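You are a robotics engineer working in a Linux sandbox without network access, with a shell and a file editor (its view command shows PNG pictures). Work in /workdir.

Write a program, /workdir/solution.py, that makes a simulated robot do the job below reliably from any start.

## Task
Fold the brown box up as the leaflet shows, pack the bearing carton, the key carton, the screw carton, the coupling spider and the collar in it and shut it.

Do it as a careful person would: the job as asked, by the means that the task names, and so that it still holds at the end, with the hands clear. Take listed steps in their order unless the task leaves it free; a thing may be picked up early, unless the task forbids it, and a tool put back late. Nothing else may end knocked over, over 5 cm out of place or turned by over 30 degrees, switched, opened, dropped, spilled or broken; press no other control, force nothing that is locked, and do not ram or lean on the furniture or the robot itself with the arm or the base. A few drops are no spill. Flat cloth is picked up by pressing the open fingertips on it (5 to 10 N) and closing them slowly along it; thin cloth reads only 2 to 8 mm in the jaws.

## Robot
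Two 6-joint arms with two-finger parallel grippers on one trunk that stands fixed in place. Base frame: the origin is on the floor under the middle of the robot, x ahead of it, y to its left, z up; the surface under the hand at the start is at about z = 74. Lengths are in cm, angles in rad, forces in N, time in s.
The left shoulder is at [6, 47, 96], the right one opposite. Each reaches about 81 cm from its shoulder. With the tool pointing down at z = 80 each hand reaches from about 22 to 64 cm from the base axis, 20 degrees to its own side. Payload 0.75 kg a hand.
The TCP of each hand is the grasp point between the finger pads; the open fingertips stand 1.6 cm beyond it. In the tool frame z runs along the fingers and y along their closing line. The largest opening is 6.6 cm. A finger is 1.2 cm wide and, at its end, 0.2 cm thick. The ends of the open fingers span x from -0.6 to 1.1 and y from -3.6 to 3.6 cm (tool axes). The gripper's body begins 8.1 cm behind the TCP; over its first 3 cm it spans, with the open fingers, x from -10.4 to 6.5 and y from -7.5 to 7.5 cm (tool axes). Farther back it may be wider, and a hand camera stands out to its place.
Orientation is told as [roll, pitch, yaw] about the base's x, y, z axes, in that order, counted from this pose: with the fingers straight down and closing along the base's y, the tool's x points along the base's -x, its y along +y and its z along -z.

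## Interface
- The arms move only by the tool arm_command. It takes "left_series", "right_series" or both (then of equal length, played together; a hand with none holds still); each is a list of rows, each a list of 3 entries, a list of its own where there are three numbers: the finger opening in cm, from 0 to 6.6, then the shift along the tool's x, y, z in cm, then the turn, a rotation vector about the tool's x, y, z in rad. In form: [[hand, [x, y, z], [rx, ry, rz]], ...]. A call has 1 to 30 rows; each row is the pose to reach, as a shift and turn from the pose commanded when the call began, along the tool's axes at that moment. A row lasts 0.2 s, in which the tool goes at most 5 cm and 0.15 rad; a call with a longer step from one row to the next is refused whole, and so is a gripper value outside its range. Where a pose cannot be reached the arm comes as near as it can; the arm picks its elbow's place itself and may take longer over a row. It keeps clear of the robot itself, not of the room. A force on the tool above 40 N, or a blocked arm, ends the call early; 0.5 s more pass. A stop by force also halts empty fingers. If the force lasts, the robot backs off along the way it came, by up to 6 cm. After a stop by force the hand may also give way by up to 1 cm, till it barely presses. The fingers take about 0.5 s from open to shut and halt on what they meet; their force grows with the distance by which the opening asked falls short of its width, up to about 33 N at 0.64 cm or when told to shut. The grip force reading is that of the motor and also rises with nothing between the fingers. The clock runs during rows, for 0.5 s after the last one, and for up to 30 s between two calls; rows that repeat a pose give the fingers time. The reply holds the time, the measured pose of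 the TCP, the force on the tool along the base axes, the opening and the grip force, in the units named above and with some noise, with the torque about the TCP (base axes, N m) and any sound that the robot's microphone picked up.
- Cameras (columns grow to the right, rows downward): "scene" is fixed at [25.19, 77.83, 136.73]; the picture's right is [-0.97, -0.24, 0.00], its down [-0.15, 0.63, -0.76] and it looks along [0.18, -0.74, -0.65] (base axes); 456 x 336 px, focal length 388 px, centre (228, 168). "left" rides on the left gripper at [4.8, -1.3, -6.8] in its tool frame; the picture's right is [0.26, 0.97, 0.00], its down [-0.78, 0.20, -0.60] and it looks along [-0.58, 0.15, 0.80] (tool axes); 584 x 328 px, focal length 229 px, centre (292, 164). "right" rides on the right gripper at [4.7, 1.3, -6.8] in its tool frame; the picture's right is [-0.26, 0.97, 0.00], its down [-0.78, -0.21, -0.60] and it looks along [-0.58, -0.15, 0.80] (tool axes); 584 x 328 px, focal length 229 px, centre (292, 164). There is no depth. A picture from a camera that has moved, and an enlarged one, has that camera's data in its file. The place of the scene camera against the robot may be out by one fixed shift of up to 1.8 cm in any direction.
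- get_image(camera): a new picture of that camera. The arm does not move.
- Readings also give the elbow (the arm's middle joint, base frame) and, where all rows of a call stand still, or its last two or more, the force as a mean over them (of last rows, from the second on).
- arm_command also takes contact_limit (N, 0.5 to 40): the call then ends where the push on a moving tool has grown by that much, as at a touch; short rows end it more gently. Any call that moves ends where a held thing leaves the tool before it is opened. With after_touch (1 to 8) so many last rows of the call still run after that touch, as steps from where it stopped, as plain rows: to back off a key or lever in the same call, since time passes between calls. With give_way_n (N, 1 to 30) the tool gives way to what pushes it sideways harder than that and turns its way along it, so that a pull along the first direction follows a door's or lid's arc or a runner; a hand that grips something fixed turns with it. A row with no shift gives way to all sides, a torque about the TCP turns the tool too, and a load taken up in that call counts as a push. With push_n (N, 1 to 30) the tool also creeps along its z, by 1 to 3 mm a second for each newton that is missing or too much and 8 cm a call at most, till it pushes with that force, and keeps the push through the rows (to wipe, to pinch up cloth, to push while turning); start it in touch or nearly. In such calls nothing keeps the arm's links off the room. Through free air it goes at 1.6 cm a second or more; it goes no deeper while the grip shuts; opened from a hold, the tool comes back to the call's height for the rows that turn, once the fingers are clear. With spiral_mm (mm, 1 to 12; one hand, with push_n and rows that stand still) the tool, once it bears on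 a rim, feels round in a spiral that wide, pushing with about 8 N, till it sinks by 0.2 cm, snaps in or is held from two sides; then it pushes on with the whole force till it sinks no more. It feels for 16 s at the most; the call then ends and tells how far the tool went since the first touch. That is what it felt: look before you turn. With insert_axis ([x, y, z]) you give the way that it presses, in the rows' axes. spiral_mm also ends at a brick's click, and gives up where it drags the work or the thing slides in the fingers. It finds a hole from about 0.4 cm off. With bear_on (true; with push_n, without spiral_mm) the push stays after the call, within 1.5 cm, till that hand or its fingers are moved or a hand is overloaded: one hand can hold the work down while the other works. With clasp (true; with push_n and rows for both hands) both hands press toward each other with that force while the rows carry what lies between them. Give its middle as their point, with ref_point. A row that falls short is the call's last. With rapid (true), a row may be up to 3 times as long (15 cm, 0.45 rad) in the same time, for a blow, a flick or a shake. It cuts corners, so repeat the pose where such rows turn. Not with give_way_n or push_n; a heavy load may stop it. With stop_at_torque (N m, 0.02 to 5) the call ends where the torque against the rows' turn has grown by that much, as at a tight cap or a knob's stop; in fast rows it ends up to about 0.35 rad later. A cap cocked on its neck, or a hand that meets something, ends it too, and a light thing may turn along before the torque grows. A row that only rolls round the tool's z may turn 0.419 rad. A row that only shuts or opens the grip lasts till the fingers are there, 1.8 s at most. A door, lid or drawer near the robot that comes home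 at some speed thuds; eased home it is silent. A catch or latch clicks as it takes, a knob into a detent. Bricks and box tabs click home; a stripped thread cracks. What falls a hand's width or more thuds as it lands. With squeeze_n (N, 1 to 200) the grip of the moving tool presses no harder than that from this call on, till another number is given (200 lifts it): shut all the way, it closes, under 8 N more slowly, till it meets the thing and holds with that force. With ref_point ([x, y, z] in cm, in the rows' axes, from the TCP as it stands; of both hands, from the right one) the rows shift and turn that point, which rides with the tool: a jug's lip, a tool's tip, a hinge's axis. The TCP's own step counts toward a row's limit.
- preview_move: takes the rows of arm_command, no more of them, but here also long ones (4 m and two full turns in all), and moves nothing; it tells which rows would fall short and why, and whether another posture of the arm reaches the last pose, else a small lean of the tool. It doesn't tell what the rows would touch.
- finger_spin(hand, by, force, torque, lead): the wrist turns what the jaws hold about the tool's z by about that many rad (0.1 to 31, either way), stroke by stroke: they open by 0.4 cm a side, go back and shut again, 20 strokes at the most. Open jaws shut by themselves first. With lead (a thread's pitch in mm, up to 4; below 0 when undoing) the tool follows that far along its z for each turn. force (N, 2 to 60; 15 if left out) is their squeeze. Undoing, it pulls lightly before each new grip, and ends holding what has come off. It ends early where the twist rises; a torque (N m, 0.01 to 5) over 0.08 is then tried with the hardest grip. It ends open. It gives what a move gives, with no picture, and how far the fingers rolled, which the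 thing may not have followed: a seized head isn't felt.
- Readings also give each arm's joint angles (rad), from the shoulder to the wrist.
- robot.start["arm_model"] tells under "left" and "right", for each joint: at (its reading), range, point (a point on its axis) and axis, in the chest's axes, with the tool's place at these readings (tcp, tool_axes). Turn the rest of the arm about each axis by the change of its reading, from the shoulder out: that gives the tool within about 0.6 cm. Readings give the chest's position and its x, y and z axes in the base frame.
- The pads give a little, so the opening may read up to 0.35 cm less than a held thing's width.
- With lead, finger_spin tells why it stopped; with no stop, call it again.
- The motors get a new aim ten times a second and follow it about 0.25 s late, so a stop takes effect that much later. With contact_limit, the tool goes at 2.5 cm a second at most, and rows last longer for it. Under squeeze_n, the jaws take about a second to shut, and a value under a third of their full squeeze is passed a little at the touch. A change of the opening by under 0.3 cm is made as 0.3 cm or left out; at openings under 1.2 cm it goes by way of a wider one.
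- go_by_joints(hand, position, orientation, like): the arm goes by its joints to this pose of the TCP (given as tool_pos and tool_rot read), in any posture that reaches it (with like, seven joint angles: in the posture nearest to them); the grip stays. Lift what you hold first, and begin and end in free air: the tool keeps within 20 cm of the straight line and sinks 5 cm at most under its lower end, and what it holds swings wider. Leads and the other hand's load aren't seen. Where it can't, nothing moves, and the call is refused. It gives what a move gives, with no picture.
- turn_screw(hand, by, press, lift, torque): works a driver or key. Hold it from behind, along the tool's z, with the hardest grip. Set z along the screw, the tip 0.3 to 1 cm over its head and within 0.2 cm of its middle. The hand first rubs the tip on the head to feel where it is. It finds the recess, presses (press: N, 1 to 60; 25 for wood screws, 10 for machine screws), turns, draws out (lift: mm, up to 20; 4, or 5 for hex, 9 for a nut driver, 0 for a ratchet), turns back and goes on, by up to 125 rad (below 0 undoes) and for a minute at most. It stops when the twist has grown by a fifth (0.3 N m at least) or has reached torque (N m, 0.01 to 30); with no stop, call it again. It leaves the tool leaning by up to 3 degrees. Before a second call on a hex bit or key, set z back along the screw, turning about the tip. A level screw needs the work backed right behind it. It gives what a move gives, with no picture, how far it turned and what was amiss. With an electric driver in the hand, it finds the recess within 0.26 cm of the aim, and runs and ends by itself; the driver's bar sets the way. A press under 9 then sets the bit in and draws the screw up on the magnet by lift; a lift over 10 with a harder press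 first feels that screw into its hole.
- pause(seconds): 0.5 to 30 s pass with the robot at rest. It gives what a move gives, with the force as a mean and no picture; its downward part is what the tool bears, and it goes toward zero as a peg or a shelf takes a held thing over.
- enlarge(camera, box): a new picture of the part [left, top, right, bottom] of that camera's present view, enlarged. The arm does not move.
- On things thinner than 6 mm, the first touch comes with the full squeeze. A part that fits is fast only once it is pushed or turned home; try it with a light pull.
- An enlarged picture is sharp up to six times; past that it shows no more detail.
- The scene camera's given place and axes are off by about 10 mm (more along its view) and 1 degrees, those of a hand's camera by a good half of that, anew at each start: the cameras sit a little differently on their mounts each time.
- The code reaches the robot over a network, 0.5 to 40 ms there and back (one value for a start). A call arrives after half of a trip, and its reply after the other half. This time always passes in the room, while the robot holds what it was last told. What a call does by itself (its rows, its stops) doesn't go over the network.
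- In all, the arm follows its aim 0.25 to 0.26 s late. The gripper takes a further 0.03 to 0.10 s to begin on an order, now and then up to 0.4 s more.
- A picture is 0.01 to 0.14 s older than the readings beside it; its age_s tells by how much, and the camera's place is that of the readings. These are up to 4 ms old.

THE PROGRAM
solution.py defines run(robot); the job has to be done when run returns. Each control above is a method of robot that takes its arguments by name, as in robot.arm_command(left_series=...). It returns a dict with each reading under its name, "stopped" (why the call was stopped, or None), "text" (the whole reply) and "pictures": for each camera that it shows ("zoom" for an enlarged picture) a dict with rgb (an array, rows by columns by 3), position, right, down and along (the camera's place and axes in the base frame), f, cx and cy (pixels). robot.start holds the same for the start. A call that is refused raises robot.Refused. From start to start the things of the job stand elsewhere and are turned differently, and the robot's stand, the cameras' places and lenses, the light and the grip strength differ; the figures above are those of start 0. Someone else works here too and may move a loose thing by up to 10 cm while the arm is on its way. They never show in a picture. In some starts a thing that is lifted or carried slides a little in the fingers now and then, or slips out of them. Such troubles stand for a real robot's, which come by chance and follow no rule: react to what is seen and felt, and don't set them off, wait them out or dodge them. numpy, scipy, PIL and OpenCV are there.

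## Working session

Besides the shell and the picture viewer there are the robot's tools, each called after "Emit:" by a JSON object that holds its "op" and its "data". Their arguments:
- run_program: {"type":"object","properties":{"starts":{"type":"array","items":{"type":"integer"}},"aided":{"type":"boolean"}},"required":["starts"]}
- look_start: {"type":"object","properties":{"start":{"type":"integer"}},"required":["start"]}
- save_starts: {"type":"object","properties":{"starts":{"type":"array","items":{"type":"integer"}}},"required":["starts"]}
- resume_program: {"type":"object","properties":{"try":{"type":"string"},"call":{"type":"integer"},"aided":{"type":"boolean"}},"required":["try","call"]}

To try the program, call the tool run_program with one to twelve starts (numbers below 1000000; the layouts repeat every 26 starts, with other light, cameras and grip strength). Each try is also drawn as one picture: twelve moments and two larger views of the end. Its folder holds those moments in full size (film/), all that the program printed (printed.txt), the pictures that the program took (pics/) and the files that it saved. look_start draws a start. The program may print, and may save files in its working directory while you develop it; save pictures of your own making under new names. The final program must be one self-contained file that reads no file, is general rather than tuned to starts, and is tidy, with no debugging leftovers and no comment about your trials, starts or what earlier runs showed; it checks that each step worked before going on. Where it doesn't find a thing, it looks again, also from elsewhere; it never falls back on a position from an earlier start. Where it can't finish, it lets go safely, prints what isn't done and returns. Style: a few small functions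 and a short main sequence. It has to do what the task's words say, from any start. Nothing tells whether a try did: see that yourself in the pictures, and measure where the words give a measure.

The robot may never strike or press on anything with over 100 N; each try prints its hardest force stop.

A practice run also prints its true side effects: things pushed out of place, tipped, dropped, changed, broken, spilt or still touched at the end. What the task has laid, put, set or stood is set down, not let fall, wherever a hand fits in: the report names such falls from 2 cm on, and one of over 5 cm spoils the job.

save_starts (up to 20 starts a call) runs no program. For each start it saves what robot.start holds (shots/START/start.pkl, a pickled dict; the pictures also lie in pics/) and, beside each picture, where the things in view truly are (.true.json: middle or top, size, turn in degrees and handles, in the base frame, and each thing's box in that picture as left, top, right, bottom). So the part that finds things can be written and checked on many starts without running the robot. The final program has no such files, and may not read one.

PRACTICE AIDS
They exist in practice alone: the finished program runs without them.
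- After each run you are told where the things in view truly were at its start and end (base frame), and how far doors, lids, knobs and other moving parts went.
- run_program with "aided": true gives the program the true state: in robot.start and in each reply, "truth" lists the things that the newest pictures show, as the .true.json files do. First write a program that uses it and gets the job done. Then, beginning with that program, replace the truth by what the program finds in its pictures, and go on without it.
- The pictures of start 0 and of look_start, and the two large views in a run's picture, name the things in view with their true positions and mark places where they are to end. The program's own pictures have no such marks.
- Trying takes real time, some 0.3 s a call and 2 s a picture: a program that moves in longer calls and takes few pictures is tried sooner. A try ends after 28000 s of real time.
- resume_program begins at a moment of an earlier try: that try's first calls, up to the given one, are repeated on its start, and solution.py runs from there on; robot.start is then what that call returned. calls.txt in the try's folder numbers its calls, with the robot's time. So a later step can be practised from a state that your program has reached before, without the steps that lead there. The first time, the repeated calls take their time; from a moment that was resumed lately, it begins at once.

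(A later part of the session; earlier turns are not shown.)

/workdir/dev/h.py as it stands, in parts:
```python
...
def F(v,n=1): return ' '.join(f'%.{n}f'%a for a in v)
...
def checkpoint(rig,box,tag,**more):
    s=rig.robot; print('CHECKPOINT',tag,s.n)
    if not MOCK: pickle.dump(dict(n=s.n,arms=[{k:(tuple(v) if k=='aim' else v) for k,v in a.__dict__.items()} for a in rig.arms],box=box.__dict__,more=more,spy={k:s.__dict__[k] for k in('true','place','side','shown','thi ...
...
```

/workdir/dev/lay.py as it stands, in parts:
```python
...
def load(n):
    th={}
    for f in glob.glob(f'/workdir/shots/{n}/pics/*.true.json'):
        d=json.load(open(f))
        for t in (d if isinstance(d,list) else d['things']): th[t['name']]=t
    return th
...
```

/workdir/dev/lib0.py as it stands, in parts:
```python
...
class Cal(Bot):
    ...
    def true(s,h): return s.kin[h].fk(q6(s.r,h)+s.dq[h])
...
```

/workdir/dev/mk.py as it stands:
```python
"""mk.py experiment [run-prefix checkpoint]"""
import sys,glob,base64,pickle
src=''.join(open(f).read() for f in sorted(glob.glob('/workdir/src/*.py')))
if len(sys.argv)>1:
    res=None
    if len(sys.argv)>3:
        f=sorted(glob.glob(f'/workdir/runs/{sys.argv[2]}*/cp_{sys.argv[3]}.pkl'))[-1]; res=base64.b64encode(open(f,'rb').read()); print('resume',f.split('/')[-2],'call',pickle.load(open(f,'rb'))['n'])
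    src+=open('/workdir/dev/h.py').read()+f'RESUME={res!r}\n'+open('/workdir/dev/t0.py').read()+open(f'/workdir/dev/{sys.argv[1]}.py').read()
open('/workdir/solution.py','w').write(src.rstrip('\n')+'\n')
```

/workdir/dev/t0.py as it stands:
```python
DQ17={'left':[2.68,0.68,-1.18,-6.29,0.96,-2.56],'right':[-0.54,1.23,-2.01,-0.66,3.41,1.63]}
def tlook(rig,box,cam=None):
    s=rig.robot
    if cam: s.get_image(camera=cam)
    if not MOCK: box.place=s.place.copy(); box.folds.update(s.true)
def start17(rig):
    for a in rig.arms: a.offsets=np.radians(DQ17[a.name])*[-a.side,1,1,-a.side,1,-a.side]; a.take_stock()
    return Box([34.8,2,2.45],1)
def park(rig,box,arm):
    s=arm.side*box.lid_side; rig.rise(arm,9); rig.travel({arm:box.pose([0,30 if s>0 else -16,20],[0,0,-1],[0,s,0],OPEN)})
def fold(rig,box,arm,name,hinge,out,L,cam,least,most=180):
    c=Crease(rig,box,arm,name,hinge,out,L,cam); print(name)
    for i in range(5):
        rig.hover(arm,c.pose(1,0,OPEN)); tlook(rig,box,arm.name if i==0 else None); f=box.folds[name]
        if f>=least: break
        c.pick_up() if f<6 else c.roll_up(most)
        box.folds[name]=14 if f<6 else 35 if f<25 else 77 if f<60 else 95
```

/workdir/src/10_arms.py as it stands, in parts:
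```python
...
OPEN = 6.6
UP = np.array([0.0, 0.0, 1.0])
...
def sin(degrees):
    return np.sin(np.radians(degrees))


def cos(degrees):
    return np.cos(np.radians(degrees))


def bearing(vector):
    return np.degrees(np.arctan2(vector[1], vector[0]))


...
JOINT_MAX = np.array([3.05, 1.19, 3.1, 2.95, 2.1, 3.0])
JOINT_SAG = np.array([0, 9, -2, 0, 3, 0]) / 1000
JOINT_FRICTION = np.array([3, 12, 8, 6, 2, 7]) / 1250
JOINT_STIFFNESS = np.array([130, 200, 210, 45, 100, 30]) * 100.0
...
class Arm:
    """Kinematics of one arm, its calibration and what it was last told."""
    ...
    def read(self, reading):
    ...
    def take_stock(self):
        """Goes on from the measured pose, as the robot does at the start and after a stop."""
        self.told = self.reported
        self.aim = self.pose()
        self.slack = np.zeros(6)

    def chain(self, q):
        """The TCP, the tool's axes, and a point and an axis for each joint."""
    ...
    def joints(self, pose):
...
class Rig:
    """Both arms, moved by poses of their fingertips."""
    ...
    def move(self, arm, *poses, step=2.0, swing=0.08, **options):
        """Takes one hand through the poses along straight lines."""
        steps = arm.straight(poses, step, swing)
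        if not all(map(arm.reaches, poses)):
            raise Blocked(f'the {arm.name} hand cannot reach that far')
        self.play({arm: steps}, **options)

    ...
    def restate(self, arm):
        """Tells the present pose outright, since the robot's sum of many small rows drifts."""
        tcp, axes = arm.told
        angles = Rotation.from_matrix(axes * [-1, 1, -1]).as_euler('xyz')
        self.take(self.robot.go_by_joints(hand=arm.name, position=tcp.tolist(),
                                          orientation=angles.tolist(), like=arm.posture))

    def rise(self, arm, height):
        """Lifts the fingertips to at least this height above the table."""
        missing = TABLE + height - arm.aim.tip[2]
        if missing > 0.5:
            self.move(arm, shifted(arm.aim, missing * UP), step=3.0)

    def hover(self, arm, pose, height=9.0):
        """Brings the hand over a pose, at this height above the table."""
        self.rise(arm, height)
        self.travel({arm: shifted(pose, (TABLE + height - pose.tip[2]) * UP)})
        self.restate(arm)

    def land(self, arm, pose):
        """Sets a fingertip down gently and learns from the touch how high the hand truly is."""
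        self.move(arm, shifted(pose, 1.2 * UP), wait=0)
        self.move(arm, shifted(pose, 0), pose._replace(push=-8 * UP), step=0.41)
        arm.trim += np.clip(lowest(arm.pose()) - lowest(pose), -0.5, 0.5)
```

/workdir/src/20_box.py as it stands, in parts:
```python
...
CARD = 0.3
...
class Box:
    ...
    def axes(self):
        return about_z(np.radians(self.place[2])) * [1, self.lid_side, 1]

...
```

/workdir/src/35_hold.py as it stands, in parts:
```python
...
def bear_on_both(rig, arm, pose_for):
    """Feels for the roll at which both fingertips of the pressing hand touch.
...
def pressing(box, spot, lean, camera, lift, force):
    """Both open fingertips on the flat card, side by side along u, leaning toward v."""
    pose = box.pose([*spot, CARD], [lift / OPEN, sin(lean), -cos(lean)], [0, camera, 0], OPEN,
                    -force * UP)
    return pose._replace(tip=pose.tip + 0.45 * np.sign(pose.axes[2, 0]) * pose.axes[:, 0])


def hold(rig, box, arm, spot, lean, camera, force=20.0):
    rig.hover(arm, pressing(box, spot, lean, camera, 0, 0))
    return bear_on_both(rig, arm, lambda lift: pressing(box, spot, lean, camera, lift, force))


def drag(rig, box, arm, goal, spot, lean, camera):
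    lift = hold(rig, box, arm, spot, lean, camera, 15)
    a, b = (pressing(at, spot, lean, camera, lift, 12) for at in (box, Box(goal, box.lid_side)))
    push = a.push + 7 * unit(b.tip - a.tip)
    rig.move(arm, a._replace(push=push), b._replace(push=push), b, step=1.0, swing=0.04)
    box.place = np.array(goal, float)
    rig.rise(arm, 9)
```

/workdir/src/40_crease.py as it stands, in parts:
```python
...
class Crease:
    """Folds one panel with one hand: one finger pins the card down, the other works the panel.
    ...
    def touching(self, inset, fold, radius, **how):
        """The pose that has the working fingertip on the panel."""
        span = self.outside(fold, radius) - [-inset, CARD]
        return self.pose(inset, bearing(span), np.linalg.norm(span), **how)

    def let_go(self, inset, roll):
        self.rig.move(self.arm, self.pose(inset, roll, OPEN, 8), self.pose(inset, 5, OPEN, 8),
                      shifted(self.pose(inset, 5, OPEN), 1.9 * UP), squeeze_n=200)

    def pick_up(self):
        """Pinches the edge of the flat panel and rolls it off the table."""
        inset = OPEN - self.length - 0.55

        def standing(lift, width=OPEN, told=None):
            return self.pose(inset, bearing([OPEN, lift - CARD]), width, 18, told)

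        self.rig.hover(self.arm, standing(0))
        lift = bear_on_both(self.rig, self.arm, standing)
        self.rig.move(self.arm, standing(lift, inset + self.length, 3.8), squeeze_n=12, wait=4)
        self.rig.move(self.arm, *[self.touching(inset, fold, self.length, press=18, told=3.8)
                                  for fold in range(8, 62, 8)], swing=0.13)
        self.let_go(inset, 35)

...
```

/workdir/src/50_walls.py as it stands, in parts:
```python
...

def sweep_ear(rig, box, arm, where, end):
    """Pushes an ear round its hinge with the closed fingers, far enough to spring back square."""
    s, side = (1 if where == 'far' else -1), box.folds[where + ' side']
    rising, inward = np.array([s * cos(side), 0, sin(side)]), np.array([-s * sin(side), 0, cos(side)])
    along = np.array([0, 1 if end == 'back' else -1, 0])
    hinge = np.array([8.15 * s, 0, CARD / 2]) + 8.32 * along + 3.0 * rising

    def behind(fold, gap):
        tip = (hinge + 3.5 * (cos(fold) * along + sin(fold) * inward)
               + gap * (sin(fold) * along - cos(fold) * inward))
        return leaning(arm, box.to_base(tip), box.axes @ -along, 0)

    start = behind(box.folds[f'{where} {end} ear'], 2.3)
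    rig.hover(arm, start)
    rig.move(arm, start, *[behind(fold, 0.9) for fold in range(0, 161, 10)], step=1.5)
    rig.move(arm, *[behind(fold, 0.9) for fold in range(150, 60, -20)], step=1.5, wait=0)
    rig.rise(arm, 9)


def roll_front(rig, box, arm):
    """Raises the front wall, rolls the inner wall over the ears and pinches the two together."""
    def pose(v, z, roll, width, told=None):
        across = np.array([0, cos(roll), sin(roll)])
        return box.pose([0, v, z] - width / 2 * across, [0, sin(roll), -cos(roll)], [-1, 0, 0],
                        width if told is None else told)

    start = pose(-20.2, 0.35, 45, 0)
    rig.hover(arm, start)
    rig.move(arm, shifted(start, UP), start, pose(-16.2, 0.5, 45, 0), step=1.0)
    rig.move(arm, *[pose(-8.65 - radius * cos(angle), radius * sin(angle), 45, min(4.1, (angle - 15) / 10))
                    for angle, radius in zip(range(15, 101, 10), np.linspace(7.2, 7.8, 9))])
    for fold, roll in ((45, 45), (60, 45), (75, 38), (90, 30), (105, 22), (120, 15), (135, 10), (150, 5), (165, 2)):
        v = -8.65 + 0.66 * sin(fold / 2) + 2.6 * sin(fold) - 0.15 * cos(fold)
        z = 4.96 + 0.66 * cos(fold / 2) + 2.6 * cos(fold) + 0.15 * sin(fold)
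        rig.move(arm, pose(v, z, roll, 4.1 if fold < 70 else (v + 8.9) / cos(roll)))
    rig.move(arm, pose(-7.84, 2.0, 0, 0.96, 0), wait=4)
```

Emit:
{"op": "run_program", "data": {"starts": [17,2,8], "aided": true}}

```text
start 17: the program ran to its end; ended at 145 s after 72 calls; force stops 0; side effects: none; picture: runs/032_start17/film.png
truly, at the start (base frame, cm): brown box middle [34.8, 2.0, 74.1], turned 2.0 degrees; bearing carton middle [59.6, 17.3, 74.9], turned -93.0 degrees; brown box inside top [34.8, 2.2, 74.3], turned 2.0 degrees; key carton middle [54.4, 9.2, 74.9], turned -106.0 degrees; screw carton middle [57.0, -0.6, 75.0], turned 59.0 degrees; coupling spider middle [59.1, -12.1, 74.8], turned 162.0 degrees; collar middle [57.5, -25.2, 74.8], turned -1.0 degrees; brown box inner wall middle [35.5, -14.5, 74.1], turned to 0.0 degrees (shut 90.0, open 0.0); brown box wall top middle [35.4, -11.8, 74.1], turned to -0.0 degrees (shut 90.0, open 0.0); brown box front wall middle [35.2, -9.0, 74.1], turned to -0.0 degrees (shut 90.0, open 0.0); brown box left front ear middle [24.7, -9.7, 74.1], turned to -0.0 degrees (shut 90.0, open 0.0); brown box lid middle [33.8, 23.6, 74.1], turned to 0.0 degrees (shut 90.0, open 0.0); brown box back wall middle [34.3, 13.1, 74.1], turned to -0.0 degrees (shut 90.0, open 0.0); brown box right front ear middle [45.8, -8.7, 74.1], turned to -0.0 degrees (shut 90.0, open 0.0); brown box right lid wing middle [43.4, 24.4, 74.1], turned to 0.0 degrees (shut 90.0, open 0.0); brown box right back ear middle [44.8, 13.5, 74.1], turned to 0.0 degrees (shut 90.0, open 0.0)
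truly, at the end (base frame, cm): brown box middle [34.8, 2.0, 74.1], turned 2.0 degrees; bearing carton middle [59.6, 17.3, 74.9], turned -93.0 degrees; brown box inside top [34.8, 2.2, 74.3], turned 2.0 degrees; key carton middle [54.4, 9.2, 74.9], turned -106.0 degrees; screw carton middle [57.0, -0.6, 75.0], turned 59.0 degrees; coupling spider middle [59.1, -12.1, 74.8], turned 162.0 degrees; collar middle [57.5, -25.2, 74.8], turned -1.0 degrees; brown box right lid wing middle [43.4, 24.4, 74.1], turned to 0.0 degrees (shut 90.0, open 0.0); brown box right back ear middle [44.8, 13.5, 74.1], turned to 0.0 degrees (shut 90.0, open 0.0); brown box lid middle [33.8, 23.6, 74.1], turned to 0.0 degrees (shut 90.0, open 0.0); brown box right front ear middle [45.8, -8.7, 74.1], turned to -0.0 degrees (shut 90.0, open 0.0); brown box back wall middle [34.3, 13.1, 74.1], turned to -0.0 degrees (shut 90.0, open 0.0); brown box inner wall middle [35.5, -14.5, 74.1], turned to 0.0 degrees (shut 90.0, open 0.0); brown box lid flap middle [33.4, 33.7, 74.1], turned to 0.0 degrees (shut 90.0, open 0.0); brown box wall top middle [35.4, -11.8, 74.1], turned to -0.0 degrees (shut 90.0, open 0.0); small drill bush middle [44.9, 41.0, 75.7], turned -90.0 degrees
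truly, parts that move: brown box inner wall turns from 90 (shut) to 0 (open) degrees: 0 at the start, 0 to 0 on the way, 0 at the end; brown box wall top turns from 90 (shut) to 0 (open) degrees: -0 at the start, -0 to -0 on the way, -0 at the end; brown box front wall turns from 90 (shut) to 0 (open) degrees: -0 at the start, -0 to -0 on the way, -0 at the end; brown box left front ear turns from 90 (shut) to 0 (open) degrees: -0 at the start, -0 to -0 on the way, -0 at the end; brown box lid turns from 90 (shut) to 0 (open) degrees: 0 at the start, 0 to 0 on the way, 0 at the end; brown box back wall turns from 90 (shut) to 0 (open) degrees: -0 at the start, -0 to -0 on the way, -0 at the end; brown box right front ear turns from 90 (shut) to 0 (open) degrees: -0 at the start, -0 to -0 on the way, -0 at the end; brown box right lid wing turns from 90 (shut) to 0 (open) degrees: 0 at the start, 0 to 0 on the way, 0 at the end

start 2: the program ran to its end; ended at 144 s after 72 calls; force stops 0; side effects: none; picture: runs/032_start2/film.png
truly, at the start (base frame, cm): brown box middle [34.4, -11.4, 74.1], turned 13.0 degrees; bearing carton middle [55.2, 10.7, 74.9], turned -59.0 degrees; brown box inside top [34.3, -11.2, 74.3], turned 13.0 degrees; key carton middle [57.1, -1.5, 74.9], turned 0.0 degrees; screw carton middle [58.9, 20.6, 75.0], turned 54.0 degrees; coupling spider middle [55.0, -14.7, 74.8], turned -100.0 degrees; collar middle [60.6, -22.2, 74.8], turned 92.0 degrees; brown box lid middle [29.6, 9.7, 74.1], turned to 0.0 degrees (shut 90.0, open 0.0); brown box right lid wing middle [38.8, 12.1, 74.1], turned to 0.0 degrees (shut 90.0, open 0.0); brown box left side middle [24.1, -13.7, 74.1], turned to 0.0 degrees (shut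 90.0, open 0.0); brown box lid flap middle [27.3, 19.5, 74.1], turned to 0.0 degrees (shut 90.0, open 0.0); brown box front wall middle [36.8, -22.2, 74.1], turned to -0.0 degrees (shut 90.0, open 0.0); brown box left front ear middle [26.6, -24.7, 74.1], turned to -0.0 degrees (shut 90.0, open 0.0); brown box back wall middle [31.9, -0.6, 74.1], turned to -0.0 degrees (shut 90.0, open 0.0); brown box wall top middle [37.5, -24.8, 74.1], turned to -0.0 degrees (shut 90.0, open 0.0); brown box left lid wing middle [20.2, 7.9, 74.1], turned to 0.0 degrees (shut 90.0, open 0.0)
truly, at the end (base frame, cm): brown box middle [34.4, -11.4, 74.1], turned 13.0 degrees; bearing carton middle [55.2, 10.7, 74.9], turned -59.0 degrees; key carton middle [57.1, -1.5, 74.9], turned 0.0 degrees; screw carton middle [58.9, 20.6, 75.0], turned 54.0 degrees; coupling spider middle [55.0, -14.7, 74.8], turned -100.0 degrees; collar middle [60.6, -22.2, 74.8], turned 92.0 degrees; brown box right front ear middle [47.2, -20.0, 74.1], turned to -0.0 degrees (shut 90.0, open 0.0); brown box wall top middle [37.5, -24.8, 74.1], turned to -0.0 degrees (shut 90.0, open 0.0); brown box front wall middle [36.8, -22.2, 74.1], turned to -0.0 degrees (shut 90.0, open 0.0); brown box inner wall middle [38.1, -27.5, 74.1], turned to 0.0 degrees (shut 90.0, open 0.0); brown box right lid wing middle [38.8, 12.1, 74.1], turned to 0.0 degrees (shut 90.0, open 0.0); brown box right side middle [44.7, -9.0, 74.1], turned to 0.0 degrees (shut 90.0, open 0.0); small drill bush middle [44.9, 41.0, 75.7], turned -90.0 degrees; large drill bush middle [50.0, 41.0, 75.7], turned -90.0 degrees; small drill bush middle [39.8, 41.0, 75.7], turned -90.0 degrees; large drill bush middle [55.1, 41.0, 75.7], turned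 -90.0 degrees
truly, parts that move: brown box lid turns from 90 (shut) to 0 (open) degrees: 0 at the start, 0 to 0 on the way, 0 at the end; brown box right lid wing turns from 90 (shut) to 0 (open) degrees: 0 at the start, 0 to 0 on the way, 0 at the end; brown box left side turns from 90 (shut) to 0 (open) degrees: 0 at the start, 0 to 0 on the way, 0 at the end; brown box lid flap turns from 90 (shut) to 0 (open) degrees: 0 at the start, 0 to 0 on the way, 0 at the end; brown box front wall turns from 90 (shut) to 0 (open) degrees: -0 at the start, -0 to -0 on the way, -0 at the end; brown box left front ear turns from 90 (shut) to 0 (open) degrees: -0 at the start, -0 to -0 on the way, -0 at the end; brown box back wall turns from 90 (shut) to 0 (open) degrees: -0 at the start, -0 to -0 on the way, -0 at the end; brown box wall top turns from 90 (shut) to 0 (open) degrees: -0 at the start, -0 to -0 on the way, -0 at the end

start 8: the program ran to its end; ended at 144 s after 72 calls; force stops 0; side effects: none; picture: runs/032_start8/film.png
truly, at the start (base frame, cm): brown box middle [35.0, -2.5, 74.1], turned 22.0 degrees; bearing carton middle [56.6, 22.7, 74.9], turned -29.0 degrees; brown box inside top [35.0, -2.3, 74.3], turned 22.0 degrees; key carton middle [58.0, 11.2, 74.9], turned -32.0 degrees; screw carton middle [55.3, -2.2, 75.0], turned -89.0 degrees; coupling spider middle [53.0, -18.2, 74.8], turned 172.0 degrees; collar middle [57.2, -11.9, 74.8], turned -72.0 degrees; brown box back wall middle [30.9, 7.7, 74.1], turned to -0.0 degrees (shut 90.0, open 0.0); brown box right back ear middle [40.6, 11.7, 74.1], turned to 0.0 degrees (shut 90.0, open 0.0); brown box lid middle [26.9, 17.5, 74.1], turned to -0.0 degrees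 (shut 90.0, open 0.0); brown box right lid wing middle [35.6, 21.4, 74.1], turned to 0.0 degrees (shut 90.0, open 0.0); brown box left back ear middle [21.1, 3.7, 74.1], turned to 0.0 degrees (shut 90.0, open 0.0); brown box left lid wing middle [17.9, 14.2, 74.1], turned to 0.0 degrees (shut 90.0, open 0.0); brown box right side middle [44.8, 1.5, 74.1], turned to 0.0 degrees (shut 90.0, open 0.0); brown box lid flap middle [23.0, 26.8, 74.1], turned to 0.0 degrees (shut 90.0, open 0.0); brown box left side middle [25.3, -6.5, 74.1], turned to 0.0 degrees (shut 90.0, open 0.0)
truly, at the end (base frame, cm): brown box middle [35.0, -2.5, 74.1], turned 22.0 degrees; bearing carton middle [56.6, 22.7, 74.9], turned -29.0 degrees; brown box inside top [35.0, -2.3, 74.3], turned 22.0 degrees; key carton middle [58.0, 11.2, 74.9], turned -32.0 degrees; screw carton middle [55.3, -2.2, 75.0], turned -89.0 degrees; coupling spider middle [53.0, -18.2, 74.8], turned 172.0 degrees; collar middle [57.2, -11.9, 74.8], turned -72.0 degrees; brown box inner wall middle [41.3, -17.8, 74.1], turned to 0.0 degrees (shut 90.0, open 0.0); brown box right lid wing middle [35.6, 21.4, 74.1], turned to 0.0 degrees (shut 90.0, open 0.0); brown box right back ear middle [40.6, 11.7, 74.1], turned to 0.0 degrees (shut 90.0, open 0.0); brown box wall top middle [40.3, -15.3, 74.1], turned to -0.0 degrees (shut 90.0, open 0.0); brown box right front ear middle [49.1, -8.9, 74.1], turned to -0.0 degrees (shut 90.0, open 0.0); brown box front wall middle [39.2, -12.8, 74.1], turned to -0.0 degrees (shut 90.0, open 0.0); small drill bush middle [44.9, 41.0, 75.7], turned -90.0 degrees; large drill bush middle [50.0, 41.0, 75.7], turned -90.0 degrees; brown box lid middle [26.9, 17.5, 74.1], turned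 to -0.0 degrees (shut 90.0, open 0.0)
truly, parts that move: brown box back wall turns from 90 (shut) to 0 (open) degrees: -0 at the start, -0 to -0 on the way, -0 at the end; brown box right back ear turns from 90 (shut) to 0 (open) degrees: 0 at the start, 0 to 0 on the way, 0 at the end; brown box lid turns from 90 (shut) to 0 (open) degrees: -0 at the start, -0 to -0 on the way, -0 at the end; brown box right lid wing turns from 90 (shut) to 0 (open) degrees: 0 at the start, 0 to 0 on the way, 0 at the end; brown box left back ear turns from 90 (shut) to 0 (open) degrees: 0 at the start, 0 to 0 on the way, 0 at the end; brown box left lid wing turns from 90 (shut) to 0 (open) degrees: 0 at the start, 0 to 0 on the way, 0 at the end; brown box right side turns from 90 (shut) to 0 (open) degrees: 0 at the start, 0 to 0 on the way, 0 at the end; brown box lid flap turns from 90 (shut) to 0 (open) degrees: 0 at the start, 0 to 0 on the way, 0 at the end
```

```bash
cd /workdir; cat > /tmp/f.py <<'E'
import pickle,glob,numpy as np
exec(open('src/10_arms.py').read()); np.set_printoptions(precision=1,suppress=True,linewidth=200)
for f in sorted(glob.glob('runs/032*/D.pkl')):
  D=pickle.load(open(f,'rb'))
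  for h in('left','right'):
    a=Arm.__new__(Arm);a.shoulder=np.zeros(3)
    R=[d for d in D if d[0]==h]; E=np.array([d[3]-d[2] for d in R])*1000
    T=[]
    for d in R:
        tcp,ax,P,L=a.chain(d[3]);T.append(np.cross(L,tcp-P)@d[4]/100+L@d[5])
    T=np.array(T);print(f,h)
    fit=[np.polyfit(E[:,j]/1000,T[:,j],1) for j in range(6)]
    print(' K',np.array(fit)[:,0],'zero at',-1000*np.array(fit)[:,1]/np.array(fit)[:,0],'res mrad',np.array([np.std(T[:,j]-np.polyval(fit[j],E[:,j]/1000))/fit[j][0]*1000 for j in range(6)]))
    for k in('slow','mid'):
        i=[n for n,d in enumerate(R) if d[1][0]==k];S=np.array([R[n][1][1] for n in i]);c=np.array([np.polyfit(S[:,j],E[i,j],1) for j in range(6)])
        print(' ',k,'fric',-c[:,0],'sag',c[:,1],'sd',(E[i]-S*c[:,0]-c[:,1]).std(0))
    i=[n for n,d in enumerate(R) if d[1]=='fast'];print('  fast',E[i].mean(0),E[i].std(0))
E
python /tmp/f.py
```

```text
runs/032_start17/D.pkl left
 K [ 41.7  19.6 194.2   7.8  20.8  10.3] zero at [ 1.8  7.7  7.7 -1.2  2.  -1.4] res mrad [ 7.3 36.   3.9 18.5 53.7  4.7]
  slow fric [ 3.7 11.   7.3  2.7  2.3  4.6] sag [-0.1 18.4  8.4  1.7  0.9 -0.8] sd [1.3 3.1 2.8 3.  3.  3.3]
  mid fric [ 2.6 12.3  7.7  1.9  1.6  5.4] sag [ 0.6 19.7  8.  -0.6  1.2  0.8] sd [2.  4.  2.9 2.6 2.1 3.7]
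  fast [-0.8 16.3  8.3  1.6 -0.7 -0.5] [4.  8.8 7.8 3.2 2.2 6.7]
runs/032_start17/D.pkl right
 K [ 19.2  32.8 164.9  14.9  34.3   9.3] zero at [ 3.5 11.5  8.3  1.6  2.  -1. ] res mrad [14.8 19.1  4.9  7.1 25.9  5. ]
  slow fric [ 3.7 12.   6.7  3.1  2.   5.3] sag [ 0.3 18.7  8.8 -0.6  0.4 -0.1] sd [1.2 2.4 2.2 2.5 3.2 3.1]
  mid fric [ 1.5 10.6  7.5  1.9  2.7  5.5] sag [ 0.1 18.9 10.2 -0.4 -1.1 -0.1] sd [1.3 4.5 3.3 2.9 3.7 2.5]
  fast [-1.  16.5  7.5 -0.8  1.4  0.7] [ 3.2 10.1  6.7  3.6  2.5  7.7]
runs/032_start2/D.pkl left
 K [ 31.   15.6 165.4   4.3 -29.8   8.4] zero at [ 1.1  4.1  8.8 -1.  -3.6 -0.5] res mrad [  9.6  47.8   5.9  37.2 -35.8   4.7]
  slow fric [ 4.7 11.1  7.6  2.   1.8  4.6] sag [-0.1 18.5  8.8  1.5 -1.2 -1.2] sd [1.4 3.9 3.1 3.2 3.3 3.2]
  mid fric [ 2.9 11.6  7.1 -0.1  1.3  6.4] sag [ 0.4 19.5  9.3  2.   0.5 -0.3] sd [3.4 3.7 3.9 3.1 5.  2.8]
  fast [-0.8 15.8  8.5  0.8  0.2  1.1] [5.  9.2 8.2 3.8 4.7 8.2]
runs/032_start2/D.pkl right
 K [ 26.4  28.3 176.6   4.1 -12.6   7.5] zero at [0.8 9.9 7.9 1.9 0.5 0.1] res mrad [  9.9  21.2   4.3  28.3 -74.9   5.9]
  slow fric [ 4.4 11.5  7.2  1.3  1.4  5.6] sag [ 0.6 18.5  8.3 -1.5  1.7  1.7] sd [1.3 3.6 3.2 3.2 2.7 3.5]
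  mid fric [ 0.7 11.   6.7  2.8  1.4  6.1] sag [ 0.9 17.5  9.3 -2.9  1.5 -0.3] sd [3.4 4.5 3.6 1.6 3.7 6.5]
  fast [-1.3 15.9  8.1 -0.2  2.1 -0.6] [3.9 9.8 7.5 4.3 2.9 6.8]
runs/032_start8/D.pkl left
 K [ 23.7  20.9 170.5  16.4 -83.1   8.2] zero at [-0.6  6.9  7.6 -0.7  0.6 -0.9] res mrad [ 13.1  29.6   4.    8.5 -11.6   6.1]
  slow fric [ 3.8 11.6  7.   2.1  1.6  2.9] sag [-0.2 17.8  8.9  1.1  1.1 -0.5] sd [1.4 3.6 2.9 3.  3.1 2.8]
  mid fric [ 1.4 12.5  8.1  0.5  2.5  3.9] sag [-0.7 19.2  7.3  1.6  1.5  0.5] sd [3.4 5.6 3.7 2.6 3.  4.8]
  fast [-1.1 16.8  6.4  1.3  1.2 -0.1] [3.7 9.9 7.2 4.3 3.3 7.4]
runs/032_start8/D.pkl right
 K [ 27.8  37.7 137.9   5.1 -16.5   6.2] zero at [ 0.1 15.1  8.1 -3.6 -1.6 -0.5] res mrad [  8.7  15.1   5.6  20.2 -48.9   7.2]
  slow fric [ 4.  11.4  7.3  1.5  2.   4.2] sag [ 0.3 18.3  9.1 -1.7  0.5  1.2] sd [1.4 3.  3.6 3.3 2.9 3.5]
  mid fric [1.8 9.5 5.7 3.4 1.7 5.9] sag [ 0.6 19.5  6.2 -1.8  3.   0.4] sd [3.3 4.4 4.7 2.6 5.2 5.1]
  fast [-0.8 16.5  7.4 -1.4  0.2  1.4] [3.5 9.  5.5 4.  3.4 5.9]
```

```bash
cd /workdir
python - <<'E'
s=open('src/10_arms.py').read()
s=s.replace("[0, 9, -2, 0, 3, 0]","[0, 18.5, 8.7, 0, 0, 0]").replace("[3, 12, 8, 6, 2, 7]) / 1250","[3, 10.5, 6.5, 2, 2, 4.5]) / 1000")
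open('src/10_arms.py','w').write(s)
s=open('src/40_crease.py').read()
s=s.replace("standing(lift, inset + self.length, 3.8), squeeze_n=12, wait=4)","standing(lift - 0.05, inset + self.length, 3.8), squeeze_n=11, wait=4)\n        self.rig.move(self.arm, standing(lift + 0.1, inset + self.length, 3.8), swing=0.008)")
s=s.replace("range(8, 62, 8)], swing=0.13)","range(8, 62, 4)], swing=0.06)")
open('src/40_crease.py','w').write(s)
s=open('src/50_walls.py').read()
a=s.index('def sweep_ear');b=s.index('def roll_front')
s=s[:a]+'''def turn_ear(rig, box, arm, where, end):
    """Takes an ear between the fingers and turns it in, far enough to spring back square."""
    s, start = (1 if where == 'far' else -1), box.folds[f'{where} {end} ear']
    along = np.array([0, 1 if end == 'back' else -1, 0])

    def astride(fold, side, width, camera):
        rising, inward = np.array([s * cos(side), 0, sin(side)]), np.array([-s * sin(side), 0, cos(side)])
        ear = cos(fold) * along + sin(fold) * inward
        tip = [8.15 * s, 0, -0.6] + 8.32 * along + 3.5 * rising + 4.2 * ear
        return box.pose(tip, -UP, camera * ear, width)

    def path(camera):
        return [astride(start, box.folds[where + ' side'], 3.5, camera),
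                *[astride(fold, 86, 0, camera) for fold in np.linspace(start, 156, 16)]]

    camera = min((1, -1), key=lambda c: max(abs(arm.joints(pose)[5]) for pose in path(c)))
    first, shut, *poses = path(camera)
    rig.hover(arm, first)
    rig.move(arm, first, shut._replace(width=2), shut, step=1.5, squeeze_n=20, wait=3)
    rig.move(arm, *poses, swing=0.1)
    rig.move(arm, *[astride(fold, 82, 2.5 * (fold < 125), camera) for fold in range(145, 84, -15)],
             swing=0.14, wait=0, squeeze_n=200)
    rig.rise(arm, 9)


'''+s[b:]
s=s.replace("[-1, 0, 0],","[1, 0, 0],") if 0 else s
open('src/50_walls.py','w').write(s)
s=open('src/35_hold.py').read()
s=s.replace('''def drag(''','''def pin(rig, box, arm, spot, lean, camera):
    pose = pressing(box, spot, lean, camera, 0, 16)._replace(width=1.5)
    rig.hover(arm, pose)
    rig.land(arm, pose)
    rig.move(arm, pose)


def drag(''').replace("force=20.0","force=16.0")
open('src/35_hold.py','w').write(s)
s=open('dev/t0.py').read()
s=s.replace("a.take_stock()\n","a.take_stock(); rig.restate(a)\n").replace("range(5):\n        rig.hover(arm,c.pose(1,0,OPEN)); tlook","range(5):\n        rig.hover(arm,c.pose(1,0,OPEN)) if i==0 else rig.rise(arm,9); tlook")
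open('dev/t0.py','w').write(s)
E
cat > dev/t1.py <<'E'
def s_far(rig,box,back,front):
    park(rig,box,back)
    drag(rig,box,front,[34,-8,0],(0,-4),12,-1); tlook(rig,box,"right")
    fold(rig,box,front,'far side',(8.15,-1),(1,0),4.85,(0,-1),70,146)
    drag(rig,box,front,[38,-8,0],(0,-2),10,-1); tlook(rig,box)
def s_sides(rig,box,back,front):
    fold(rig,box,front,'near side',(-8.15,-1),(-1,0),4.85,(0,-1),70,146)
    drag(rig,box,front,[34,-5,0],(0,-2),10,-1); tlook(rig,box)
    fold(rig,box,front,'inner wall',(0,-14.12),(0,-1),4.38,(-1,0),12)
    park(rig,box,front)
def s_ears(rig,box,back,front):
    tlook(rig,box,'left')
    hold(rig,box,front,(0,-11),15,1); tlook(rig,box)
    for where in('far','near'): turn_ear(rig,box,back,where,'back'); tlook(rig,box)
    park(rig,box,front); park(rig,box,back); tlook(rig,box,'right')
    hold(rig,box,back,(0,15),-10,-1); tlook(rig,box)
    for where in('far','near'): turn_ear(rig,box,front,where,'front'); tlook(rig,box)
    park(rig,box,front); park(rig,box,back); tlook(rig,box,'left'); tlook(rig,box,'right')
def s_front(rig,box,back,front):
    pin(rig,box,back,(0,3.5),-30,-1); tlook(rig,box)
    roll_front(rig,box,front)
STAGES=['far','sides','ears','front']
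E
cat >> dev/t0.py <<'E'
def trial(rig,box,spy):
    todo=STAGES[STAGES.index(spy.more['stage'])+1:] if box else STAGES
    box=box or start17(rig)
    for st in todo: globals()['s_'+st](rig,box,*rig.arms); checkpoint(rig,box,st,stage=st)
E
python dev/mk.py t1; python dev/mock.py 17
```

```text
far side
CHECKPOINT far 53
near side
call 60 ['land', 'bear_on_both'] platform 1.2 hands 99.0 q5 0.44 body z 7.4 q2 0.54
call 61 ['bear_on_both', 'pick_up'] platform 1.2 hands 99.0 q5 0.44 body z 7.4 q2 0.54
call 63 ['bear_on_both', 'pick_up'] platform 1.2 hands 99.0 q5 0.44 body z 7.4 q2 0.54
call 64 ['bear_on_both', 'pick_up'] platform 1.2 hands 99.0 q5 0.44 body z 7.4 q2 0.54
call 65 ['bear_on_both', 'pick_up'] platform 1.2 hands 99.0 q5 0.44 body z 7.4 q2 0.54
call 66 ['bear_on_both', 'pick_up'] platform 1.2 hands 99.0 q5 0.44 body z 7.4 q2 0.54
inner wall
CHECKPOINT sides 115
call 135 ['turn_ear', 's_ears'] platform 3.3 hands 1.6 q5 0.84 body z 11.7 q2 0.80
call 137 ['turn_ear', 's_ears'] platform 3.5 hands 1.7 q5 0.99 body z 11.9 q2 0.79
CHECKPOINT ears 170
CHECKPOINT front 190
```

```bash
cd /workdir; sed -i 's/(0,-11),15,1/(0,-11.5),25,1/' dev/t1.py; python dev/mk.py t1; python dev/mock.py 17 | grep -v 'platform 1.2'
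```

```text
far side
CHECKPOINT far 53
near side
inner wall
CHECKPOINT sides 115
CHECKPOINT ears 169
CHECKPOINT front 189
```

Emit:
{"op": "run_program", "data": {"starts": [17], "aided": true}}

```text
start 17: the program ran to its end; ended at 116 s after 68 calls; force stops 0; side effects: none; picture: runs/033_start17/film.png
truly, at the start (base frame, cm): brown box middle [34.8, 2.0, 74.1], turned 2.0 degrees; bearing carton middle [59.6, 17.3, 74.9], turned -93.0 degrees; brown box inside top [34.8, 2.2, 74.3], turned 2.0 degrees; key carton middle [54.4, 9.2, 74.9], turned -106.0 degrees; screw carton middle [57.0, -0.6, 75.0], turned 59.0 degrees; coupling spider middle [59.1, -12.1, 74.8], turned 162.0 degrees; collar middle [57.5, -25.2, 74.8], turned -1.0 degrees; brown box inner wall middle [35.5, -14.5, 74.1], turned to 0.0 degrees (shut 90.0, open 0.0); brown box wall top middle [35.4, -11.8, 74.1], turned to -0.0 degrees (shut 90.0, open 0.0); brown box front wall middle [35.2, -9.0, 74.1], turned to -0.0 degrees (shut 90.0, open 0.0); brown box left front ear middle [24.7, -9.7, 74.1], turned to -0.0 degrees (shut 90.0, open 0.0); brown box lid middle [33.8, 23.6, 74.1], turned to 0.0 degrees (shut 90.0, open 0.0); brown box back wall middle [34.3, 13.1, 74.1], turned to -0.0 degrees (shut 90.0, open 0.0); brown box right front ear middle [45.8, -8.7, 74.1], turned to -0.0 degrees (shut 90.0, open 0.0); brown box right lid wing middle [43.4, 24.4, 74.1], turned to 0.0 degrees (shut 90.0, open 0.0); brown box right back ear middle [44.8, 13.5, 74.1], turned to 0.0 degrees (shut 90.0, open 0.0)
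truly, at the end (base frame, cm): brown box middle [36.8, -7.2, 74.1], turned 1.0 degrees; bearing carton middle [59.6, 17.3, 74.9], turned -93.0 degrees; brown box inside top [36.8, -7.0, 74.3], turned 1.0 degrees; key carton middle [54.4, 9.2, 74.9], turned -106.0 degrees; screw carton middle [57.0, -0.6, 75.0], turned 59.0 degrees; coupling spider middle [59.1, -12.1, 74.8], turned 162.0 degrees; collar middle [57.5, -25.2, 74.8], turned -1.0 degrees; brown box left side middle [26.3, -7.3, 74.2], turned to 0.4 degrees (shut 90.0, open 0.0); brown box left front ear middle [26.4, -18.6, 74.2], turned to 0.2 degrees (shut 90.0, open 0.0); brown box left back ear middle [26.2, 3.7, 74.2], turned to 0.4 degrees (shut 90.0, open 0.0); brown box front wall middle [37.0, -18.3, 74.2], turned to 0.0 degrees (shut 90.0, open 0.0); yellow hex key middle [30.5, 41.5, 80.0], turned -90.0 degrees; brown box back wall middle [36.7, 3.9, 74.1], turned to -0.0 degrees (shut 90.0, open 0.0); brown box wall top middle [37.0, -21.0, 74.2], turned to -0.1 degrees (shut 90.0, open 0.0); brown box inner wall middle [37.0, -23.7, 74.2], turned to -0.0 degrees (shut 90.0, open 0.0); brown box right side middle [45.7, -7.1, 76.4], turned to 71.9 degrees (shut 90.0, open 0.0)
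truly, parts that move: brown box inner wall turns from 90 (shut) to 0 (open) degrees: 0 at the start, 0 to 0 on the way, -0 at the end; brown box wall top turns from 90 (shut) to 0 (open) degrees: -0 at the start, -0.1 to -0 on the way, -0.1 at the end; brown box front wall turns from 90 (shut) to 0 (open) degrees: -0 at the start, -0 to 0.5 on the way, 0 at the end; brown box left front ear turns from 90 (shut) to 0 (open) degrees: -0 at the start, -0 to 0.2 on the way, 0.2 at the end; brown box lid turns from 90 (shut) to 0 (open) degrees: 0 at the start, 0 to 0 on the way, 0 at the end; brown box back wall turns from 90 (shut) to 0 (open) degrees: -0 at the start, -0 to 0.1 on the way, -0 at the end; brown box right front ear turns from 90 (shut) to 0 (open) degrees: -0 at the start, -0.3 to -0 on the way, -0.3 at the end; brown box right lid wing turns from 90 (shut) to 0 (open) degrees: 0 at the start, 0 to 0 on the way, 0 at the end
```

```bash
cd /workdir; ./o
```

```text
11 drag r e[-0.3 0.1 -0.1] F[0 3 7] w6.58 g0 @34.1 -6.0 0.0
far side
24 pick_up r e[0.1 -0.1 -0.4] F[4 3 20] w5.99 g9 
25 pick_up r e[0.1 -0.2 -0.4] F[8 6 13] w5.96 g10 
26 pick_up r e[-0.1 -0.4 -0.9] F[4 3 17] w3.81 g0 fs=11 @34.1 -6.4 -1.0
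27 let_go r e[-0.2 -0.1 -0.6] F[-1 1 -3] w6.58 g0 @33.7 -6.5 -1.4
33 roll_up r e[-0.1 -0.2 -0.1] F[-4 -2 23] w6.58 g0 
34 roll_up r e[0.6 -0.3 -0.0] F[5 4 19] w4.79 g4 fs=62 @33.4 -6.5 -1.7
35 let_go r e[-0.1 -0.2 -0.6] F[1 0 -3] w6.58 g0 fs=29 @32.9 -6.7 -1.7
41 roll_up r e[-0.1 -0.0 -0.0] F[-0 -1 24] w6.55 g0 
42 roll_up r e[0.6 -0.2 0.0] F[4 3 18] w3.98 g2 fs=84 @32.4 -6.8 -2.6
43 let_go r e[-0.1 -0.2 -0.4] F[0 -0 -3] w6.61 g0 fs=41 @31.8 -7.0 -2.7
49 roll_up r e[-0.0 -0.0 -0.1] F[0 1 24] w6.58 g0 
50 roll_up r e[0.4 -0.0 0.2] F[3 -0 15] w1.43 g1 fs=134
51 let_go r e[-0.1 -0.1 -0.4] F[0 0 -4] w6.58 g0 fs=72 @31.3 -7.2 -3.2
60 drag r e[-0.5 0.3 -0.2] F[-6 -3 16] w6.58 g0 @36.9 -7.1 0.7
CHECKPOINT far 61
near side
68 land r e[0.0 -0.1 0.8] F[-1 -1 2] w6.58 g0  right hand out of reach, approached as far as the arm can: row 2 (row 2: the arm would meet the robot's body; short by 0.5 cm and 0.0 rad)
FAILED a pose was out of reach ['run', 'trial', 's_sides', 'fold', 'pick_up', 'bear_on_both', 'land', 'move', 'play']
```

```bash
cd /workdir; cat >> dev/t0.py <<'E'
def bring(rig,box,arm,goal,tol=.7):
    for i in range(4):
        tlook(rig,box); e=(box.place-goal)*[1,.5,.2]
        if np.abs(e).max()<tol: break
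        drag(rig,box,arm,goal,(0,-2),10,-1)
    tlook(rig,box)
E
sed -i 's/drag(rig,box,front,\(\[[^]]*\]\),[^;]*;/bring(rig,box,front,\1);/' dev/t1.py; sed -i 's/\[38,-8,0\]/[38.5,-8,0]/' dev/t1.py
cat > dev/t2.py <<'E'
def trial(rig,box,spy):
    back,front=rig.arms
    bring(rig,box,front,[38.5,-9,0]); spy.verbose=False
    for a,nm,h,o,L,cam,sq in((front,'near side',(-8.15,-1),(-1,0),4.85,(0,-1),11),(back,'near wing',(-7.7,22),(-1,0),4.1,(0,1),8),(back,'flap',(0,29.75),(0,1),3.97,(1,0),16),(back,'far wing',(7.7,26),(1,0),4.1,(0,1),12)):
        c=Crease(rig,box,a,nm,h,o,L,cam); inset=OPEN-L-.55
        st=lambda l,w=OPEN,told=None:c.pose(inset,bearing([OPEN,l-CARD]),w,18,told)
        rig.hover(a,st(0)); tlook(rig,box,a.name)
        l=bear_on_both(rig,a,st); print(nm,f's{sq} lift {l:.2f} trim {a.trim:.2f} F',F(a.force,0))
        rig.move(a,st(l,inset+L,3.8),squeeze_n=sq,wait=4); o=f'w{a.width:.2f} g{a.grip:.0f} F{a.force[2]:.0f}'
        for f in [*range(5,41,5),50,60]:
            p=c.touching(inset,f,L,press=18); rig.move(a,p._replace(width=3.8),swing=.06); o+=f' | {f}:{spy.true.get(nm,0):.0f} dw{a.width-p.width:.2f} g{a.grip:.0f} F{F(a.force,0)}'
            if a.width<4 and not MOCK: break
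        c.let_go(inset,30)
        if not MOCK: print(o,'rest',spy.true.get(nm,0))
        park(rig,box,a)
E
python dev/mk.py t2 033 far
```

```text
resume 033_start17 call 61
```

Emit:
{"op": "resume_program", "data": {"try": "033_start17", "call": 61, "aided": true}}

```text
start 17: the program ran to its end; ended at 236 s after 87 calls; force stops 0; side effects: none; picture: runs/034_start17/film.png
truly, at the start (base frame, cm): brown box middle [34.8, 2.0, 74.1], turned 2.0 degrees; bearing carton middle [59.6, 17.3, 74.9], turned -93.0 degrees; brown box inside top [34.8, 2.2, 74.3], turned 2.0 degrees; key carton middle [54.4, 9.2, 74.9], turned -106.0 degrees; screw carton middle [57.0, -0.6, 75.0], turned 59.0 degrees; coupling spider middle [59.1, -12.1, 74.8], turned 162.0 degrees; collar middle [57.5, -25.2, 74.8], turned -1.0 degrees; brown box inner wall middle [35.5, -14.5, 74.1], turned to 0.0 degrees (shut 90.0, open 0.0); brown box wall top middle [35.4, -11.8, 74.1], turned to -0.0 degrees (shut 90.0, open 0.0); brown box front wall middle [35.2, -9.0, 74.1], turned to -0.0 degrees (shut 90.0, open 0.0); brown box left front ear middle [24.7, -9.7, 74.1], turned to -0.0 degrees (shut 90.0, open 0.0); brown box lid middle [33.8, 23.6, 74.1], turned to 0.0 degrees (shut 90.0, open 0.0); brown box back wall middle [34.3, 13.1, 74.1], turned to -0.0 degrees (shut 90.0, open 0.0); brown box right front ear middle [45.8, -8.7, 74.1], turned to -0.0 degrees (shut 90.0, open 0.0); brown box right lid wing middle [43.4, 24.4, 74.1], turned to 0.0 degrees (shut 90.0, open 0.0); brown box right back ear middle [44.8, 13.5, 74.1], turned to 0.0 degrees (shut 90.0, open 0.0)
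truly, at the end (base frame, cm): brown box middle [36.8, -9.3, 74.2], turned 4.0 degrees; bearing carton middle [59.6, 17.3, 74.9], turned -93.0 degrees; brown box inside top [36.8, -9.1, 74.3], turned 4.0 degrees; key carton middle [54.4, 9.2, 74.9], turned -106.0 degrees; screw carton middle [57.0, -0.6, 75.0], turned 59.0 degrees; coupling spider middle [59.1, -12.1, 74.8], turned 162.0 degrees; collar middle [57.5, -25.2, 74.8], turned -1.0 degrees; brown box lid flap middle [34.7, 22.4, 74.2], turned to 0.3 degrees (shut 90.0, open 0.0); brown box right front ear middle [46.5, -19.9, 76.4], turned to -0.3 degrees (shut 90.0, open 0.0); brown box inner wall middle [38.0, -25.7, 74.2], turned to -0.0 degrees (shut 90.0, open 0.0); brown box wall top middle [37.8, -23.0, 74.2], turned to -0.1 degrees (shut 90.0, open 0.0); brown box front wall middle [37.6, -20.3, 74.2], turned to 0.1 degrees (shut 90.0, open 0.0); brown box lid middle [35.4, 12.3, 74.1], turned to 0.0 degrees (shut 90.0, open 0.0); brown box right lid wing middle [44.9, 13.3, 74.4], turned to 7.0 degrees (shut 90.0, open 0.0); brown box left front ear middle [27.1, -21.2, 74.4], turned to 0.2 degrees (shut 90.0, open 0.0); yellow hex key middle [30.5, 41.5, 80.0], turned -90.0 degrees
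truly, parts that move: brown box inner wall turns from 90 (shut) to 0 (open) degrees: 0 at the start, 0 to 0 on the way, -0 at the end; brown box wall top turns from 90 (shut) to 0 (open) degrees: -0 at the start, -0.1 to -0 on the way, -0.1 at the end; brown box front wall turns from 90 (shut) to 0 (open) degrees: -0 at the start, -0 to 0.5 on the way, 0.1 at the end; brown box left front ear turns from 90 (shut) to 0 (open) degrees: -0 at the start, -0 to 0.2 on the way, 0.2 at the end; brown box lid turns from 90 (shut) to 0 (open) degrees: 0 at the start, 0 to 0.2 on the way, 0 at the end; brown box back wall turns from 90 (shut) to 0 (open) degrees: -0 at the start, -0.2 to 0.1 on the way, -0 at the end; brown box right front ear turns from 90 (shut) to 0 (open) degrees: -0 at the start, -0.3 to -0 on the way, -0.3 at the end; brown box right lid wing turns from 90 (shut) to 0 (open) degrees: 0 at the start, 0 to 20 on the way, 7 at the end
```

```bash
cd /workdir; ./o "" 500
```

```text
69 drag r e[-0.5 0.3 -0.2] F[1 4 12] w6.58 g0 @37.9 -8.4 0.5
78 drag r e[-0.5 0.3 -0.2] F[-4 -2 15] w6.50 g0 
near side s11 lift 0.04 trim 0.07 F 5 8 8
w5.85 g9 F14 | 5:5 dw-0.20 g9 F-3 -4 19 | 10:9 dw-0.21 g10 F-5 -4 20 | 15:14 dw-0.23 g10 F-5 -4 20 | 20:19 dw-0.23 g10 F-4 -4 21 | 25:24 dw-0.22 g9 F-5 -5 21 | 30:6 dw-2.16 g0 F0 -1 15 rest 6.2
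near wing s8 lift 0.14 trim 0.50 F 5 -7 9
w6.44 g7 F13 | 5:4 dw0.36 g7 F-3 2 18 | 10:9 dw0.35 g7 F-4 1 18 | 15:0 dw-0.82 g0 F-0 1 17 | 20:0 dw-1.93 g1 F1 0 14 | 25:0 dw-2.16 g0 F0 -0 15 rest 0.5
flap s16 lift 0.08 trim 0.53 F 8 -6 6
w5.26 g13 F14 | 5:5 dw-0.90 g15 F-1 4 19 | 10:8 dw-0.91 g14 F-4 6 20 | 15:12 dw-0.90 g14 F-4 6 20 | 20:0 dw-2.24 g0 F-2 2 17 rest 0.2
far wing s12 lift -0.01 trim 0.45 F -2 0 21
w5.71 g12 F16 | 5:6 dw-0.37 g12 F9 -5 13 | 10:10 dw-0.37 g11 F8 -5 12 | 15:15 dw-0.37 g10 F8 -6 12 | 20:20 dw-0.53 g10 F7 -3 12 | 25:20 dw-1.77 g7 F3 -1 11 | 30:7 dw-2.13 g0 F5 -2 12 rest 7.0
```

```bash
cd /workdir; cat > dev/t2.py <<'E'
def trial(rig,box,spy):
    back,front=rig.arms; back.trim=.5
    bring(rig,box,front,[38.5,-9,0]); spy.verbose=False; checkpoint(rig,box,'far',stage='far')
    for a,nm,h,o,L,cam,sq,lat in((front,'near side',(-8.15,-1),(-1,0),4.85,(0,-1),17,8),(back,'near wing',(-7.7,22),(-1,0),4.1,(0,1),17,8),(back,'flap',(0,29.75),(0,1),3.97,(1,0),17,8),(back,'far wing',(7.7,26),(1,0),4.1,(0,1),17,8)):
        c=Crease(rig,box,a,nm,h,o,L,cam); inset=OPEN-L-.55
        st=lambda l,w=OPEN,told=None:c.pose(inset,bearing([OPEN,l-CARD]),w,20,told)
        side=lambda p:p._replace(push=p.push-lat*box.axes@c.outward)
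        rig.hover(a,st(0)); tlook(rig,box,a.name)
        l=bear_on_both(rig,a,st); print(nm,f's{sq} lift {l:.2f} trim {a.trim:.2f} F',F(a.force,0))
        rig.move(a,side(st(l-.05,inset+L,3.8)),squeeze_n=sq,wait=4); o=f'w{a.width:.2f} g{a.grip:.0f} F{a.force[2]:.0f}'
        for f in [*range(5,41,5),50,60]:
            p=c.touching(inset,f,L,press=20); rig.move(a,side(p)._replace(width=3.8),swing=.06); o+=f' | {f}:{spy.true.get(nm,0):.0f} dw{a.width-p.width:.2f} g{a.grip:.0f} F{F(a.force,0)}'
            if a.width<4 and not MOCK: break
        c.let_go(inset,30)
        if not MOCK: print(o,'rest',spy.true.get(nm,0))
        park(rig,box,a)
E
python dev/mk.py t2 033 far
```

```text
resume 033_start17 call 61
```

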